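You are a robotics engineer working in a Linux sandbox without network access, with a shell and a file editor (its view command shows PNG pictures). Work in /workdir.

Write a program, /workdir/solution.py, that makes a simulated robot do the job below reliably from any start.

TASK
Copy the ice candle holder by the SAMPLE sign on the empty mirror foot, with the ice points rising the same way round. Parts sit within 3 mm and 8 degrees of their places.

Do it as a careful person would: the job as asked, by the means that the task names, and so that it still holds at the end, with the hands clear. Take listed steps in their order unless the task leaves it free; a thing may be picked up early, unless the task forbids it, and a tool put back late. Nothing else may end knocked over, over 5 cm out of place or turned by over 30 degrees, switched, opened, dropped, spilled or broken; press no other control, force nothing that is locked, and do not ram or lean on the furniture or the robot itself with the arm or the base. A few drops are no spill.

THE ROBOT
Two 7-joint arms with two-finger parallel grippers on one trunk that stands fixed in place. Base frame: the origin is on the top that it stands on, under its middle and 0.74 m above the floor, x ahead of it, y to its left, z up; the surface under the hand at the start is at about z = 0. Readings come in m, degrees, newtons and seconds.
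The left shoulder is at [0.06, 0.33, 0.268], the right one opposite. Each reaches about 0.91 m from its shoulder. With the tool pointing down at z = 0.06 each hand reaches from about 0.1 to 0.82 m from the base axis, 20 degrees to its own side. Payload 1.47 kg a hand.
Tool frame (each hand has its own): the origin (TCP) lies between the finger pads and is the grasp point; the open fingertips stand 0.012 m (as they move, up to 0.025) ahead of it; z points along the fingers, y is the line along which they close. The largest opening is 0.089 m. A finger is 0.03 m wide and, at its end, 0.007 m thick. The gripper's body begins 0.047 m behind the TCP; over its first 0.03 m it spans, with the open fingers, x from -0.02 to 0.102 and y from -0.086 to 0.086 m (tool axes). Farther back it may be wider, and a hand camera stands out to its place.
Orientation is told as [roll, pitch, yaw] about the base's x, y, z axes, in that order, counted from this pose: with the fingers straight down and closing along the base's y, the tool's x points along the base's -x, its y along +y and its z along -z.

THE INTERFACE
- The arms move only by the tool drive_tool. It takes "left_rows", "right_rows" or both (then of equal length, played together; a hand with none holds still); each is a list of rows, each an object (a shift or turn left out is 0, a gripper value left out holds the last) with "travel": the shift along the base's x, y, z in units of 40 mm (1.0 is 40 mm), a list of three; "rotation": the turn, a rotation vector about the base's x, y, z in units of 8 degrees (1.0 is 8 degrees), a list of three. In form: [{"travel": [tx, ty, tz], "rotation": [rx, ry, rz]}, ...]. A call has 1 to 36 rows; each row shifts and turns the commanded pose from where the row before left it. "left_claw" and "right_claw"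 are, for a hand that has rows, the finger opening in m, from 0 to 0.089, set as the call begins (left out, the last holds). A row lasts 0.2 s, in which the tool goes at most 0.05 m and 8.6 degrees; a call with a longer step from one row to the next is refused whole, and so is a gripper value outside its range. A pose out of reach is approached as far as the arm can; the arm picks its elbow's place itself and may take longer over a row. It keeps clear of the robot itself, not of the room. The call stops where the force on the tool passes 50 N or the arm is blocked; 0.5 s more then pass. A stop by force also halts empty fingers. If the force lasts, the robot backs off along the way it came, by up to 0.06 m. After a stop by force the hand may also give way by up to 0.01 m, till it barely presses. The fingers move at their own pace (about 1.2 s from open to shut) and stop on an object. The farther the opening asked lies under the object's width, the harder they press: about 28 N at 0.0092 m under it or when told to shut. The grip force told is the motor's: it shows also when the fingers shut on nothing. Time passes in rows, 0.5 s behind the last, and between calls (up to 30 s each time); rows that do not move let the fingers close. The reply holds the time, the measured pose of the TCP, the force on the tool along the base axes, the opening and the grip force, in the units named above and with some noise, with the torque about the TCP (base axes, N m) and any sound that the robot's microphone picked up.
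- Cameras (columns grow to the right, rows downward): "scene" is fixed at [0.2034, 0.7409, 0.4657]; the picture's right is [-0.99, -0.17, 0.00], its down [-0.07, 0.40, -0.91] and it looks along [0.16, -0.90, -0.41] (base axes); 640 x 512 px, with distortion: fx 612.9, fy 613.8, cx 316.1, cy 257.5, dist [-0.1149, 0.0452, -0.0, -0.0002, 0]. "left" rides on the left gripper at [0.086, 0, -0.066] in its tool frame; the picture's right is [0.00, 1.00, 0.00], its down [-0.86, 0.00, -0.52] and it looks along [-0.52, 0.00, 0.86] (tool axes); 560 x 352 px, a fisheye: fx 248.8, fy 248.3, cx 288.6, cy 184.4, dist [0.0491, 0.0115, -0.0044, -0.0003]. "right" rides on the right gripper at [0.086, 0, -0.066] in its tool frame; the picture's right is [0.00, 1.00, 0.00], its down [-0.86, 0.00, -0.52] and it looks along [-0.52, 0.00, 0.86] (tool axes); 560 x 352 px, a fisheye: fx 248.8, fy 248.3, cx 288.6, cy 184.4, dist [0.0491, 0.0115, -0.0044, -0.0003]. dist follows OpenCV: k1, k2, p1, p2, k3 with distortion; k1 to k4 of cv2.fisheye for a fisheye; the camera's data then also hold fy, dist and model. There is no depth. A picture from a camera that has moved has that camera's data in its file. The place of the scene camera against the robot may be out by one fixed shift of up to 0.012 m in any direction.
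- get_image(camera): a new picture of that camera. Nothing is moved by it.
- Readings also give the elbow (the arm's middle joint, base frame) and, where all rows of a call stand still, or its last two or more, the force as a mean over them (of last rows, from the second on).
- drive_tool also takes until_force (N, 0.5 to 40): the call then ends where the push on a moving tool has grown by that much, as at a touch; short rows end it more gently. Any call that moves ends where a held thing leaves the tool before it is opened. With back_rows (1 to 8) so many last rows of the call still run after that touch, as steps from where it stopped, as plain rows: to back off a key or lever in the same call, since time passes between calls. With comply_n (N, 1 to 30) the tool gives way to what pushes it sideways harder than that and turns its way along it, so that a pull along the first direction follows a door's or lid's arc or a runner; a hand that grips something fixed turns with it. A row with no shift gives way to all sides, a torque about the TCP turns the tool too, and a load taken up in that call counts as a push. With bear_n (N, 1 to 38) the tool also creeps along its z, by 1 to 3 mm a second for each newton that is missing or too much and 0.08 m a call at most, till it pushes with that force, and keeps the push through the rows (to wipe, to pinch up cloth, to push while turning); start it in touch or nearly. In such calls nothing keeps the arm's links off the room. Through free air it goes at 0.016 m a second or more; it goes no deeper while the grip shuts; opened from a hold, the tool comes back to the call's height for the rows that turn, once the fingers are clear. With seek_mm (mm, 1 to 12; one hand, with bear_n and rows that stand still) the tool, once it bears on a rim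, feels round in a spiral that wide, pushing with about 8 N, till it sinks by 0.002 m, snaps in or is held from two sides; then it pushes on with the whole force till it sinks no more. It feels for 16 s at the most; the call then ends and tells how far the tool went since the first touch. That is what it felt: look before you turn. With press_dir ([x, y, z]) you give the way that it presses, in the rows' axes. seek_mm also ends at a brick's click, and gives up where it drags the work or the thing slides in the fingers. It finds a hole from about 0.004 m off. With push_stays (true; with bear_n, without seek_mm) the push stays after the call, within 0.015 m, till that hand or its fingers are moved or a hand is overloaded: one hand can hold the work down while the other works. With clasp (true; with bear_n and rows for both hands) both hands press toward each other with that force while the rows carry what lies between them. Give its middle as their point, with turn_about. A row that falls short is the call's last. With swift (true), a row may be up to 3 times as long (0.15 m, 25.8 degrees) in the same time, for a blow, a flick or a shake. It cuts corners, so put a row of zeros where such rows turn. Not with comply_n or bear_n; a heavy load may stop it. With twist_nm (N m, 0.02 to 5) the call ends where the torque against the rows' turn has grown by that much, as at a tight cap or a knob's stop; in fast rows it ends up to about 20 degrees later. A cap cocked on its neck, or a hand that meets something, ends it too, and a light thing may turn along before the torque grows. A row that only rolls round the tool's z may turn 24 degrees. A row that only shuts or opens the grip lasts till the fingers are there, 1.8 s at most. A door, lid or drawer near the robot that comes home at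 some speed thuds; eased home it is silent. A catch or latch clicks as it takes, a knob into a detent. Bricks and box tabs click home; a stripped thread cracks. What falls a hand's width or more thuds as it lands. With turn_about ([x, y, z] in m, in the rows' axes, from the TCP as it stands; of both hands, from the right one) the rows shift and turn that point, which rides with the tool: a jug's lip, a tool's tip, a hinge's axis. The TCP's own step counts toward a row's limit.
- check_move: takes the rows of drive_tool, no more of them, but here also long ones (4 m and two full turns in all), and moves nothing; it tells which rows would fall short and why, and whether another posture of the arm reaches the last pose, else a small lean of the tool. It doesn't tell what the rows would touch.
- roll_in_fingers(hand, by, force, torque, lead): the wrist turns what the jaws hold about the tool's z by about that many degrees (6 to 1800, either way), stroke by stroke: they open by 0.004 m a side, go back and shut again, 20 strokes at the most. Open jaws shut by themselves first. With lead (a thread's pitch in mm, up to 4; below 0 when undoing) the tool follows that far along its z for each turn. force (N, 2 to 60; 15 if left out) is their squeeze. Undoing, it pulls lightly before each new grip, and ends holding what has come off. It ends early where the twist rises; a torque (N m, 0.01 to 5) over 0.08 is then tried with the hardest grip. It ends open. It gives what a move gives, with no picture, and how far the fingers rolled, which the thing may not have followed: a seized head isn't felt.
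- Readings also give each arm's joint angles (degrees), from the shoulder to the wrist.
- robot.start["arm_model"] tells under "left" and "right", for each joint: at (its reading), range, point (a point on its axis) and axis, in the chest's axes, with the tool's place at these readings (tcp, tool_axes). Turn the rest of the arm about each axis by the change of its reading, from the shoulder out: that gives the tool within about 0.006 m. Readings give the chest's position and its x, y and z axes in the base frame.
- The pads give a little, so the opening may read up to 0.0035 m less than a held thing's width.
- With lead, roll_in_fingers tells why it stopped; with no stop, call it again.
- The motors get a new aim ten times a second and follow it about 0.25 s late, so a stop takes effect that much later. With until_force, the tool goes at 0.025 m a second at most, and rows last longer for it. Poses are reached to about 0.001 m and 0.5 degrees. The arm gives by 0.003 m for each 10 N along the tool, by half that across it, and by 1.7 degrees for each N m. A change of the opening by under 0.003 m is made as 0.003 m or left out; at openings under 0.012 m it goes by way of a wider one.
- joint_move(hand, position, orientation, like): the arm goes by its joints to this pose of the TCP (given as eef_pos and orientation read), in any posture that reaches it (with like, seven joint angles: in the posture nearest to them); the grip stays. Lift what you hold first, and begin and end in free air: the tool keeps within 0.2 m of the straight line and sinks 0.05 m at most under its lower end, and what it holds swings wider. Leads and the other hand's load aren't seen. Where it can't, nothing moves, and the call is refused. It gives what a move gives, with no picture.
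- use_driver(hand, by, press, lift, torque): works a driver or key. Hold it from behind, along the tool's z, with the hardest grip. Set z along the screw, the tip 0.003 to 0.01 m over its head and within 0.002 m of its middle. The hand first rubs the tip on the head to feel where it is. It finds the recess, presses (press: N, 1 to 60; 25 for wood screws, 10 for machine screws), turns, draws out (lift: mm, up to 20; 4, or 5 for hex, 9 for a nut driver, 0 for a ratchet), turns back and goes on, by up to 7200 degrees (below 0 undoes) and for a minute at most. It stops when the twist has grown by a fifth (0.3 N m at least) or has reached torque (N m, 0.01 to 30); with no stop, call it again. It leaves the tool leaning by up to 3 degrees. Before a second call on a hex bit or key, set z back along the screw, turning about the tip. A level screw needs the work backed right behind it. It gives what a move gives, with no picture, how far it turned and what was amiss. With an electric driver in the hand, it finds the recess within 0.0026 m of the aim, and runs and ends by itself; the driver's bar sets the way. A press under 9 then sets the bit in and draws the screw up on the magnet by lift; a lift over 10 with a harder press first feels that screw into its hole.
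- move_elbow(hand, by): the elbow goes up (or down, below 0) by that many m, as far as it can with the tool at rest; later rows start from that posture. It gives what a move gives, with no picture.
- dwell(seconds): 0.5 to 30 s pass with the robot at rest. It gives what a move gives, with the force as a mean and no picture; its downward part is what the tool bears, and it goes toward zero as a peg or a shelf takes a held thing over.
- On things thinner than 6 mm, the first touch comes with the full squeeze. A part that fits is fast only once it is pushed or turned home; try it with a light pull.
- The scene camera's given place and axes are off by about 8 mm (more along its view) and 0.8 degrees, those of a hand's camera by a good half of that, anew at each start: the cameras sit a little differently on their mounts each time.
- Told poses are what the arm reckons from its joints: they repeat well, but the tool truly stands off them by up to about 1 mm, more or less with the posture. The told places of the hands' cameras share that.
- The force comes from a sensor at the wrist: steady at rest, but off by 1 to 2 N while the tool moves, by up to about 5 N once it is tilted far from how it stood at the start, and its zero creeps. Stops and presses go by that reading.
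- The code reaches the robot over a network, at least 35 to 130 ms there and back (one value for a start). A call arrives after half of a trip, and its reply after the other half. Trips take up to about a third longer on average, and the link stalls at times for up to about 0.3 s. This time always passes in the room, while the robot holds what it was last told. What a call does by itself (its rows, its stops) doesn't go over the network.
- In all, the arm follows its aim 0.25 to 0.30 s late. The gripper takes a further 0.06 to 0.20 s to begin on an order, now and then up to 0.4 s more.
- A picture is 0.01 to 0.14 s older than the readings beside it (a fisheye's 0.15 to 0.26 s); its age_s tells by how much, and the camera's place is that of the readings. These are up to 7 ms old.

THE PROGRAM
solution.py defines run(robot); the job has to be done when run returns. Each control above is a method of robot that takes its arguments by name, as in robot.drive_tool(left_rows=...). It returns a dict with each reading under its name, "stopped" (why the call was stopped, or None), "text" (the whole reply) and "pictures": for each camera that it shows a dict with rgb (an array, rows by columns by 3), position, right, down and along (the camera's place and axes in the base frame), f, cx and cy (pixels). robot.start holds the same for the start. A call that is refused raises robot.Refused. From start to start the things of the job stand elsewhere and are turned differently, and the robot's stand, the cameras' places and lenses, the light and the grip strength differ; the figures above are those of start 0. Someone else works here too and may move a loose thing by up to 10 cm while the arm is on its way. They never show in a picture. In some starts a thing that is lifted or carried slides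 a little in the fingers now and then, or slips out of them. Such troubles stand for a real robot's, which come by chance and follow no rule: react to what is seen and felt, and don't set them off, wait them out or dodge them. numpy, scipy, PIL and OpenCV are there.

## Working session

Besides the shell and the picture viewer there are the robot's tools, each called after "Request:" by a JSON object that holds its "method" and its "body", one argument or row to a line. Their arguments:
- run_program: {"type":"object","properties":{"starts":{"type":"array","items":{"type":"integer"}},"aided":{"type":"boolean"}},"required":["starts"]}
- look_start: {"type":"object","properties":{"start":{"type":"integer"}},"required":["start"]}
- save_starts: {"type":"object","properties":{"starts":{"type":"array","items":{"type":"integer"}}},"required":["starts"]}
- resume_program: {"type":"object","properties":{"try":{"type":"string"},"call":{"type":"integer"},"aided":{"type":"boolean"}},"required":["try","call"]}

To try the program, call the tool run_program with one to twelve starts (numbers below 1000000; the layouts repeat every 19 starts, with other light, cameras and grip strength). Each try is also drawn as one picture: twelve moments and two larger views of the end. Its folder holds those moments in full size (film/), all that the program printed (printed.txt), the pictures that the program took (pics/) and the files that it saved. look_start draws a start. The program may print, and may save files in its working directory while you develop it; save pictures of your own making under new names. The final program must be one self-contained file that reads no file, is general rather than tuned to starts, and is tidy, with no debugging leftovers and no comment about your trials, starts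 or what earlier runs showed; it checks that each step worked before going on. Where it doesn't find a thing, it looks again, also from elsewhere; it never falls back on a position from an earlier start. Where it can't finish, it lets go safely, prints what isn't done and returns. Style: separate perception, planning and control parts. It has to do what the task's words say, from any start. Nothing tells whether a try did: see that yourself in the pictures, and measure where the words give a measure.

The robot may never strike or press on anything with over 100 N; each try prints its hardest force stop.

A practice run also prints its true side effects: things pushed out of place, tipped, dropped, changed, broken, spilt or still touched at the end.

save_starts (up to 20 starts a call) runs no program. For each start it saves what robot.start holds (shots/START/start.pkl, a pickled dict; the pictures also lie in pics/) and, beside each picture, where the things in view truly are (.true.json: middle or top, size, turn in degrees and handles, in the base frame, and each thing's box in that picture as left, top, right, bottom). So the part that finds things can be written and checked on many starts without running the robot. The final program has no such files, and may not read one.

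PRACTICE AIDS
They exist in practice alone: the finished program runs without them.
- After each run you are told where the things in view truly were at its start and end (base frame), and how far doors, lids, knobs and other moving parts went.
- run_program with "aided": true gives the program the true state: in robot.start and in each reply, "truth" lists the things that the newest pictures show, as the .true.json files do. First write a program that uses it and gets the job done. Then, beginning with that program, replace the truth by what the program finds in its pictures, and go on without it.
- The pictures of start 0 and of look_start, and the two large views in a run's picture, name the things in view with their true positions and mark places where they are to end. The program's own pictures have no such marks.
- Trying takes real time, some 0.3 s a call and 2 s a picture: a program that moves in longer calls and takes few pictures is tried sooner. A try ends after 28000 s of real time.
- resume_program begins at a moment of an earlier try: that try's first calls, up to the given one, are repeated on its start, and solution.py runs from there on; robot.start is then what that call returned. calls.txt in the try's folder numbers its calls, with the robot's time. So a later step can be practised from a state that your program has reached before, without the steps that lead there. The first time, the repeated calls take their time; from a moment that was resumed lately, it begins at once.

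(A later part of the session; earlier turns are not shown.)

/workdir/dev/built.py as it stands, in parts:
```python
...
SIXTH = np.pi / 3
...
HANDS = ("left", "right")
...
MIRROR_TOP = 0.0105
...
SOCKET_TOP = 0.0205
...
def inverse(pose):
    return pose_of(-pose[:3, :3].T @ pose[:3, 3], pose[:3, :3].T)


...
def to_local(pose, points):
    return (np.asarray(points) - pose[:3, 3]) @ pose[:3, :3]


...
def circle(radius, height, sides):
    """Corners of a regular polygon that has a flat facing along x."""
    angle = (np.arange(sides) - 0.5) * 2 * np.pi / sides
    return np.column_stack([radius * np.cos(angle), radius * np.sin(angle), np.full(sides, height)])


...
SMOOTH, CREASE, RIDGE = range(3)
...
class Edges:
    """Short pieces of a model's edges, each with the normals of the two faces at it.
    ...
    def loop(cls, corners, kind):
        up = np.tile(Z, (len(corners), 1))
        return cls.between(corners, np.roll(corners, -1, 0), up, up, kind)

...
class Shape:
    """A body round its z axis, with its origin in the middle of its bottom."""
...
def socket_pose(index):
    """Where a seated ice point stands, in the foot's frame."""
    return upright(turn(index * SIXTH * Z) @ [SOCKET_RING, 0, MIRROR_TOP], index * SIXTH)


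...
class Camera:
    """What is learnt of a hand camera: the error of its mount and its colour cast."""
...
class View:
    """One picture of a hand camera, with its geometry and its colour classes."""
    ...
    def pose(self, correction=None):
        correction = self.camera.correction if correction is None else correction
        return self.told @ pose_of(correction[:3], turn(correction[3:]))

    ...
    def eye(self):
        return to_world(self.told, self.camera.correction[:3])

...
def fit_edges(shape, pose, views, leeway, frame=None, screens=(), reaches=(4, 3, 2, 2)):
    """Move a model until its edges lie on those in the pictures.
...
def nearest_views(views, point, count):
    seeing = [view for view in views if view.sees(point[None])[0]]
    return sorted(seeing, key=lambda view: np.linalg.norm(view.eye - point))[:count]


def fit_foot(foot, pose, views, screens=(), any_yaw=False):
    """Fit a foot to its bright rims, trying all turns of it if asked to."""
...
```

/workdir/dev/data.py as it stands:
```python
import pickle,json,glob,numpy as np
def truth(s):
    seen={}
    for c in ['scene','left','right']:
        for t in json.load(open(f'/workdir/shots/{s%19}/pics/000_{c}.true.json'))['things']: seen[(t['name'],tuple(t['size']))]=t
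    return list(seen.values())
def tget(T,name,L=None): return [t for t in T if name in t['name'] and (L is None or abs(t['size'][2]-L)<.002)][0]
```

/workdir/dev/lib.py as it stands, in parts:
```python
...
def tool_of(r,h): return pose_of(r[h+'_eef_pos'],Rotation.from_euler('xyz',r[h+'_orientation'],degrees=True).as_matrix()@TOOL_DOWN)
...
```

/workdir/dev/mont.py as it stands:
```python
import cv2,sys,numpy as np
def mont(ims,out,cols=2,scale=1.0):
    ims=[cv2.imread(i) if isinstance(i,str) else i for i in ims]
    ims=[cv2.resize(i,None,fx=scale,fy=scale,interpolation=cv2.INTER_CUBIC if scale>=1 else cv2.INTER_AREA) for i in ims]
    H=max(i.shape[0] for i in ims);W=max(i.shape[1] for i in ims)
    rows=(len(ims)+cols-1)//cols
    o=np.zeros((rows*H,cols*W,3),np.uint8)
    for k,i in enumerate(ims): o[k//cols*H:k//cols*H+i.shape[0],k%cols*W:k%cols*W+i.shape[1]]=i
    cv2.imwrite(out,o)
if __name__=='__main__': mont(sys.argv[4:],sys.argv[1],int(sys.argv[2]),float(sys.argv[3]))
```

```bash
        """Find the feet, the racks, the stand and the sign, and read the sample."""
        cells = GRID[:, :, 0]
        centre, sample = find_discs(hull, self.off_robot(cells))
        fit = fit_foot(self.foot, upright(centre), nearest_views(hull.views, centre, 8), any_yaw=True)
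        if fit.agreement < 0.15:
            raise Trouble("the sockets of the empty foot are not to be made out")
        self.foot.pose = fit.pose
        bearing, way = read_sample(hull, sample, self.points)
        self.sample = upright(sample, bearing)
        first = round(wrap(bearing - yaw_of(self.foot.pose)) / SIXTH)
        self.foot.pose = self.foot.pose @ upright((0, 0, 0), first * SIXTH)
        for rank, point in enumerate(self.points):
            point.seat = socket_pose(way * rank)
        self.sample_parts = [Thing("sample", part.shape, part.colour, self.sample @ part.seat)
                             for part in self.parts] + [Thing("sample", self.foot.shape, "clear", self.sample)]

        free = self.board.covers(cells, -0.008) & (flat_distance(cells, centre) > FOOT_RADIUS + CELL)
        free &= flat_distance(cells, sample) > FOOT_RADIUS + CELL
        blocks = []
        for size in (RACK_SIZE, RACK_SIZE, STAND_SIZE):
            wood = hull.share["wood"][:, :, layer(BOARD_TOP + size[2])]
            blocks.append(match_block(ramp(wood, 0.5, 0.9) * free, size))
            if blocks[-1]:
                free &= ~blocks[-1].covers(cells, CELL)
        self.racks, self.stand = [rack for rack in blocks[:2] if rack], blocks[2]
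        white = ramp(hull.share["clear"][:, :, layer(BOARD_TOP + 0.002)], 0.6, 0.95)
        self.sign = match_block(white * (free & (flat_distance(cells, sample) < 0.2)), SIGN_SIZE)

    def resting_places(self, hull, thing, known):
        """Spots on the ground, on a rack or on the foot over which something unexplained shows."""
        cells = GRID[:, :, 0]
        name, least = ("purple", 0.2) if thing.colour == "purple" else (thing.colour, 0.6)
        likely = (hull.share[name][:, :, :layer(0.06)] > least).sum(2) >= 2
        likely &= self.off_robot(cells) & (flat_distance(cells, self.sample[:3, 3]) > FOOT_RADIUS)
        likely &= flat_distance(cells, self.foot.centre) > FOOT_RADIUS
        if self.sign:
            likely &= ~self.sign.covers(cells, CELL)
        places = cells[likely]
        for other in known:
            places = places[cKDTree(other.surface[:, :2]).query(places[:, :2])[0] > CELL]
        places[:, 2] = self.ground(places)
        groups = [places]
        for rack in self.racks:
            groups += [places[rack.covers(places)] + rise * Z for rise in (RACK_FLOOR, RACK_SIZE[2])]
        if self.stand:
            groups += [places[self.stand.covers(places)] + rise * Z
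                       for rise in (STAND_SIZE[2] - PEG_LENGTH, STAND_SIZE[2])]
        return np.vstack(groups)

    def find_parts(self, hull):
        """Give each part without a pose the best fitting place that no other part takes."""
        known = [part for part in self.parts if part.pose is not None]
        options = []
        for part in self.parts:
            if part.pose is None:
                guesses = guess_poses(hull, part, self.resting_places(hull, part, known))
                options += [(part, *settle_guess(part, guess, hull.views)) for guess in guesses]
        self.options = options
        for part, pose, score in sorted(options, key=lambda option: -option[2]):
            axis = to_world(pose, np.linspace(0, part.shape.length, 12)[:, None] * Z)
            taken = any(other.shape.depth(to_local(other.pose, axis)).max() > 0.002 for other in known)
            if part.pose is None and score > 0.3 and not taken:
                part.pose = pose
                known.append(part)


EOF
cd ../dev; cat > lib.py <<'EOF'
import glob,sys,types
src=''.join(open(f).read() for f in sorted(glob.glob('/workdir/src/[0-9]*.py')))
open('/workdir/dev/built.py','w').write(src)
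from built import *
import pickle,time
from data import *
from mont import mont
def tool_of(r,h): return pose_of(r[h+'_eef_pos'],Rotation.from_euler('xyz',r[h+'_orientation'],degrees=True).as_matrix()@TOOL_DOWN)
COLS=[np.array(c) for c in ((0.06,0.33),(0.06,-0.33),(0,0))]
def draw(view,things,crop=None,scale=4,half=50):
    im=np.clip(view.rgb[...,::-1],0,255).astype(np.uint8)
    if crop is not None:
        c=view.project(np.array(crop)); o=np.round(c-half); size=(2*half*scale,)*2
    else: o=np.zeros(2); size=(im.shape[1]*scale,im.shape[0]*scale)
    M=np.array([[scale,0,-o[0]*scale],[0,scale,-o[1]*scale]],float)
    im=cv2.warpAffine(im,M,size,flags=cv2.INTER_CUBIC)
    for k,(shape,pose) in enumerate(things):
        e=shape.edges
        f=np.einsum("nfk,nk->nf", e.normals, unit(to_local(pose, view.eye) - e.middle))
        sh=((f.min(1)<=0)&(f.max(1)>0))|((f.min(1)>0)&(e.kind!=SMOOTH))
        for t in (-.5,.5):
            for q in (view.project(to_world(pose,e.middle[sh]+t*e.half[sh]))-o)*scale: cv2.circle(im,tuple(np.int32(np.round(q*8))),8,[(0,0,255),(0,255,0),(0,255,255)][k%3],-1,cv2.LINE_AA,3)
    return im
def terr(part,T):
    t=tget(T,'ice point',part.shape.length) if part.is_point else tget(T,{'candle cup':'cup','tea light':'tea light','mirror foot':'foot'}[part.name])
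    return t,np.round((part.centre-t['centre'])*1000,1)
EOF
cat > t4.py <<'EOF'
from lib import *
for d in sys.argv[1:]:
    s=int(d.split('start')[1]); P=pickle.load(open(f'{d}/views.pkl','rb'));T=truth(s)
    t0=time.time()
    cams={h:Camera() for h in HANDS}
    V=[View(p,cams[p['cam']],tool_of(p['last'],p['cam']),0.089) for p in P[3:] if p['cam']!='scene']
    for c in cams.values(): c.learn_tints([v for v in V if v.camera is c])
    sc=Scene(COLS); sc.board=calibrate(V,find_board(V)); t1=time.time()
    H=Hull(V); t2=time.time(); sc.find_fixtures(H); t3=time.time(); sc.find_parts(H); t4=time.time()
    print('==',s,np.round(np.diff([t0,t1,t2,t3,t4]),1),'foot',terr(sc.foot,T)[1],round(yaw_of(sc.foot.pose)/DEG,1),'sample',round(yaw_of(sc.sample)/DEG),np.round((sc.sample[:2,3]-tget(T,'finished')['centre'][:2])*1000),'blocks',[b and min(round(1000*flat_distance(b.pose[:3,3],t['centre'])) for t in T if n in t['name']) for b,n in zip(sc.racks+[sc.stand,sc.sign],['rack','rack','stand','sign'])])
    for p in sc.parts:
        ss=sorted([round(float(o[2]),2) for o in sc.options if o[0] is p])[::-1]
        if p.pose is None: print('  MISSING',p.name,ss); continue
        t,e=terr(p,T)
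        if np.abs(e).max()>1.5 or ss[0]<0.5 or len(sys.argv)<3: print('  ',p.name,e,round(tilt_of(p.pose)/DEG),t['tilt'],ss)
    pickle.dump((V,sc),open(f'/tmp/sv{s}.pkl','wb'))
EOF
python3 t4.py ../runs/004_start0;  python3 t4.py ../runs/004_start[1-9]
```

```text
== 0 [1.1 1.6 1.7 3.4] foot [0.2 0.1 0.1] 144.8 sample 144 [-1.  1.] blocks [2, 1, 1, 1]
   42 mm clear ice point [-0.4  0.8  4.6] 12 0 [0.62, 0.4, 0.37, 0.33]
   54 mm teal ice point [1.3 0.9 0.8] 0 0 [0.97, 0.85, 0.78, 0.77]
   66 mm clear ice point [0.7 0.3 2.8] 0 0 [0.77, 0.53, 0.35, 0.32]
   78 mm teal ice point [-0.   0.4  0.6] 90 90 [1.0, 0.93, 0.69, 0.58]
   90 mm clear ice point [ 0.7 -0.3  6.9] 0 0 [0.66, 0.61, 0.27, 0.23]
   102 mm teal ice point [0.1 0.8 8.3] 0 0 [0.74, 0.69, 0.69, 0.65]
   candle cup [ 0.2 -0.1  0.9] 0 0 [0.6, 0.35, 0.21, 0.17]
   tea light [ 1.2 -0.3  0.9] 0 0 [0.92, 0.64, 0.59, 0.56]
== 1 [1.1 1.5 1.8 3.6] foot [-0.3  0.3 -0.1] 149.4 sample 150 [-2.  0.] blocks [2, 2, 1, 2]
  MISSING 42 mm clear ice point [0.66, 0.47, 0.46, 0.44]
   66 mm clear ice point [0.7 0.6 2.2] 0 0 [0.85, 0.68, 0.38, 0.36]
   90 mm clear ice point [0.5 0.  7.2] 0 0 [0.74, 0.62, 0.26, 0.15]
   102 mm teal ice point [1.1 1.1 7.6] 0 0 [0.81, 0.6, 0.46, 0.46]
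== 2 [1.  1.6 1.8 4.5] foot [0.3 0.7 0.2] 150.8 sample 150 [-1.  2.] blocks [1, 2, 1, 1]
   66 mm clear ice point [-0.1 -0.2  1.8] 0 0 [0.77, 0.58, 0.53, 0.52]
   90 mm clear ice point [0.2 0.3 7.3] 0 0 [0.64, 0.54, 0.4, 0.35]
   102 mm teal ice point [0.6 1.2 6.3] 0 0 [0.79, 0.58, 0.43, 0.42]
== 3 [1.  1.4 1.7 3.6] foot [-0.3  0.7  0.3] 150.2 sample 150 [-1.  0.] blocks [1, 2, 2, 3]
   42 mm clear ice point [-0.7  0.5  2.4] 0 0 [0.69, 0.42, 0.41, 0.37]
   54 mm teal ice point [-0.8  1.   1.6] 0 0 [0.97, 0.66, 0.54, 0.51]
   66 mm clear ice point [ 1.1 -0.2  2.2] 6 0 [0.67, 0.58, 0.4, 0.25]
   90 mm clear ice point [ 0.4 -0.4  6.5] 0 0 [0.71, 0.44, 0.22, 0.2]
   102 mm teal ice point [0.5 0.9 7.7] 0 0 [0.75, 0.68, 0.56, 0.31]
   candle cup [ 1.3 -0.2  0.5] 0 0 [0.42, 0.29, 0.25, 0.17]
== 4 [1.  1.4 1.7 3.5] foot [ 0.1 -0.4  0.2] 150.4 sample 150 [ 1. -3.] blocks [3, 2, 1, 2]
   42 mm clear ice point [-0.5  0.4  1.8] 0 0 [0.86, 0.65, 0.42, 0.41]
   66 mm clear ice point [-0.2  0.6  2.1] 0 0 [0.86, 0.62, 0.6, 0.29]
   90 mm clear ice point [-0.8 -0.8  6.6] 0 0 [0.75, 0.67, 0.51, 0.25]
   102 mm teal ice point [-0.   0.6  7.2] 0 0 [0.74, 0.7, 0.52, 0.2]
== 5 [0.9 1.5 2.  4. ] foot [-0.2  0.1  0.1] 147.3 sample 154 [-2.  1.] blocks [1, 1, 1, 2]
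   42 mm clear ice point [-0.8  0.1  1.7] 86 90 [0.91, 0.79, 0.63, 0.49]
   78 mm teal ice point [0.2 0.4 2.1] 0 0 [0.81, 0.77, 0.71, 0.37]
   90 mm clear ice point [ 1.  -0.4  8.3] 0 0 [0.81, 0.61, 0.37, 0.34]
   102 mm teal ice point [ 0.5 -0.1  9.4] 0 0 [0.81, 0.56, 0.27, 0.18]
== 6 [1.1 1.9 1.9 5.1] foot [-1.1 -1.  -0.2] 150.5 sample 150 [ 0. -2.] blocks [1, 1, 1, 2]
   42 mm clear ice point [-0.8 -0.1  1.8] 0 0 [0.68, 0.64, 0.46, 0.38]
   90 mm clear ice point [-0.7 -0.4  7.7] 0 0 [0.71, 0.62, 0.49, 0.23]
   102 mm teal ice point [-0.3 -0.3  7.5] 0 0 [0.79, 0.62, 0.6, 0.37]
   tea light [-1.7 -0.8  1.4] 0 0 [0.93, 0.62, 0.61, 0.57]
== 7 [1.1 1.6 1.9 3.8] foot [-0.4 -0.3  0.4] 149.9 sample 148 [-2. -3.] blocks [2, 1, 1, 1]
   42 mm clear ice point [-1.   0.4  2.8] 0 0 [0.66, 0.64, 0.42, 0.41]
   66 mm clear ice point [-0.1 -0.9  1.8] 0 0 [0.89, 0.55, 0.32, 0.24]
   90 mm clear ice point [-0.3 -0.4  6.5] 0 0 [0.7, 0.65, 0.19, 0.17]
   102 mm teal ice point [-0.5  0.3  7.2] 0 0 [0.74, 0.71, 0.24, 0.22]
== 8 [1.  1.6 1.9 4.5] foot [-0.3  0.7 -0.2] 148.7 sample 148 [-1.  1.] blocks [1, 2, 1, 1]
   42 mm clear ice point [0.2 0.1 1.6] 0 0 [0.83, 0.63, 0.62, 0.61]
   78 mm teal ice point [-0.1 -0.   2. ] 0 0 [0.85, 0.71, 0.64, 0.42]
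   90 mm clear ice point [ 0.1 -0.9  6.9] 0 0 [0.63, 0.6, 0.59, 0.57]
   102 mm teal ice point [0.1 0.4 7.8] 0 0 [0.78, 0.62, 0.56, 0.25]
== 9 [1.  1.6 1.8 3.6] foot [-0.9  0.1  0.7] 150.3 sample 152 [-3.  0.] blocks [1, 1, 3, 1]
  MISSING 42 mm clear ice point [0.66, 0.49, 0.47, 0.43]
   54 mm teal ice point [-0.7 -0.4  2.1] 90 90 [0.96, 0.83, 0.66, 0.57]
   66 mm clear ice point [-0.5 -1.3  2.6] 0 0 [0.84, 0.57, 0.34, 0.31]
   78 mm teal ice point [ 0.6 -0.2  2.1] 0 0 [0.89, 0.62, 0.6, 0.53]
   90 mm clear ice point [-0.7 -0.6  5.8] 0 0 [0.68, 0.63, 0.21, 0.19]
   102 mm teal ice point [-0.7 -0.   8.4] 0 0 [0.75, 0.65, 0.39, 0.37]
   candle cup [ 0.  -0.9  1.7] 0 0 [0.56, 0.34, 0.28, 0.26]
```

```bash
cd /workdir/dev; cat > t5.py <<'EOF'
from lib import *
np.set_printoptions(suppress=True,linewidth=200)
for s in (0,5):
    P=pickle.load(open(f'../runs/004_start{s}/views.pkl','rb'))
    for h in HANDS:
        M=np.array([inverse(tool_of(p['last'],h))@View(p,Camera(),np.eye(4),.08).told for p in P if p['cam']==h])
        print(s,h); print(np.round(M[:,:3,3].T*1000,1))
# ring radius and rim height
import built
for s in (0,2,3,7):
    V,sc=pickle.load(open(f'/tmp/sv{s}.pkl','rb'))
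    vs=nearest_views(V,sc.foot.centre,8); R=[];
    rim=Shape([(0.001,0),(0.001,0.001)],6,Edges.loop(circle(0.012/np.cos(SIXTH/2),SOCKET_TOP-MIRROR_TOP,6),RIDGE),None)
    for k in range(6):
        f=fit_edges(rim,sc.foot.pose@socket_pose(k),vs,(.003,.003,.003,0,0,.05)); R.append(to_local(sc.foot.pose@socket_pose(k),f.pose[:3,3]))
    print(s,np.round(np.array(R).T*1000,1).tolist(),np.round(np.mean(R,0)*1000,2),sc.foot.pose[2,3], fit_foot(sc.foot,sc.foot.pose,vs).agreement)
    print('   single',[np.round(np.r_[(f.pose-sc.foot.pose)[:3,3]*1000,f.agreement],1).tolist() for f in [fit_foot(sc.foot,sc.foot.pose,[v]) for v in vs[:6]]])
EOF
python3 t5.py
```

```text
0 left
[[ 86.7  86.3  86.4  86.6  86.3  86.2  86.5  86.7]
 [ -0.8  -0.7  -0.8  -0.5  -1.1  -1.1  -0.7  -0.7]
 [-66.9 -67.1 -67.1 -67.  -66.8 -67.1 -67.2 -66.8]]
0 right
[[ 87.   86.8  87.   87.1  86.6  86.8  86.6  86.8]
 [ -0.1  -0.3   0.   -0.6  -0.3  -0.3  -0.3  -0.2]
 [-66.5 -66.6 -66.4 -66.9 -66.8 -66.5 -66.7 -66.4]]
5 left
[[ 86.2  86.4  86.3  86.6  86.6  86.3  86.2  86.8]
 [ -0.9  -0.6  -0.7  -0.8  -0.7  -0.8  -0.7  -0.6]
 [-67.1 -67.2 -67.1 -67.3 -67.2 -66.8 -66.9 -67.2]]
5 right
[[ 87.   86.8  86.9  87.1  87.   87.1  86.6  86.7]
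 [ -0.4  -0.5  -0.4  -0.5  -0.1  -0.2  -0.   -0.1]
 [-66.6 -66.6 -66.9 -66.9 -66.5 -66.7 -66.4 -66.8]]
0 [[1.2, 1.1, 1.1, 1.0, 1.1, 1.1], [-0.0, -0.2, -0.2, 0.1, 0.1, 0.2], [-0.4, -0.5, -0.8, -0.5, -0.1, -0.4]] [ 1.11 -0.03 -0.44] 0.007870011237069216 0.6574920891099392
   single [[0.2, -0.2, 1.0, 0.9], [-0.0, -0.2, 0.7, 0.9], [-0.0, 0.6, 0.3, 0.8], [-0.2, 0.7, 0.5, 0.5], [-0.2, 0.1, 0.3, 0.6], [-0.3, 0.7, 0.2, 0.4]]
2 [[1.4, 0.9, 0.7, 0.8, 1.0, 1.0], [-0.0, -0.1, -0.0, 0.1, 0.0, 0.1], [-0.1, -0.1, -0.2, -0.4, 0.2, -0.4]] [ 0.95  0.01 -0.15] 0.00793602206489987 0.6291894570556189
   single [[0.1, -0.4, 0.5, 0.9], [0.3, -0.2, 0.7, 0.7], [0.3, 0.2, 0.4, 0.9], [-0.5, 0.6, 0.2, 0.6], [-0.4, 0.3, -0.2, 0.4], [-0.6, 0.3, 0.4, 0.5]]
3 [[1.3, 1.0, 1.0, 0.9, 1.0, 1.1], [-0.1, -0.2, -0.2, -0.0, 0.1, 0.1], [-0.3, -0.2, -0.8, -0.6, -0.2, -0.1]] [ 1.04 -0.05 -0.37] 0.008051358811028704 0.6082729180705996
   single [[-0.0, -0.2, 0.4, 0.9], [0.0, -0.4, 0.7, 0.8], [-0.1, 0.9, 0.0, 0.8], [-0.3, 0.6, 0.8, 0.5], [-0.4, 0.2, 0.3, 0.5], [-0.5, 0.8, 0.3, 0.2]]
7 [[1.3, 1.1, 0.9, 0.9, 1.0, 1.1], [-0.0, -0.2, -0.0, 0.2, 0.1, 0.1], [-0.1, -0.5, -0.4, -0.6, -0.1, -0.3]] [ 1.07  0.02 -0.35] 0.008136692629606014 0.6144113726200415
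   single [[0.1, -0.1, 0.6, 0.9], [0.2, -0.0, 0.8, 0.9], [-0.1, 0.1, 0.1, 0.7], [-0.1, 0.1, 0.2, 0.4], [-0.5, 1.0, 0.4, 0.3], [0.4, 0.3, 0.7, 0.9]]
```

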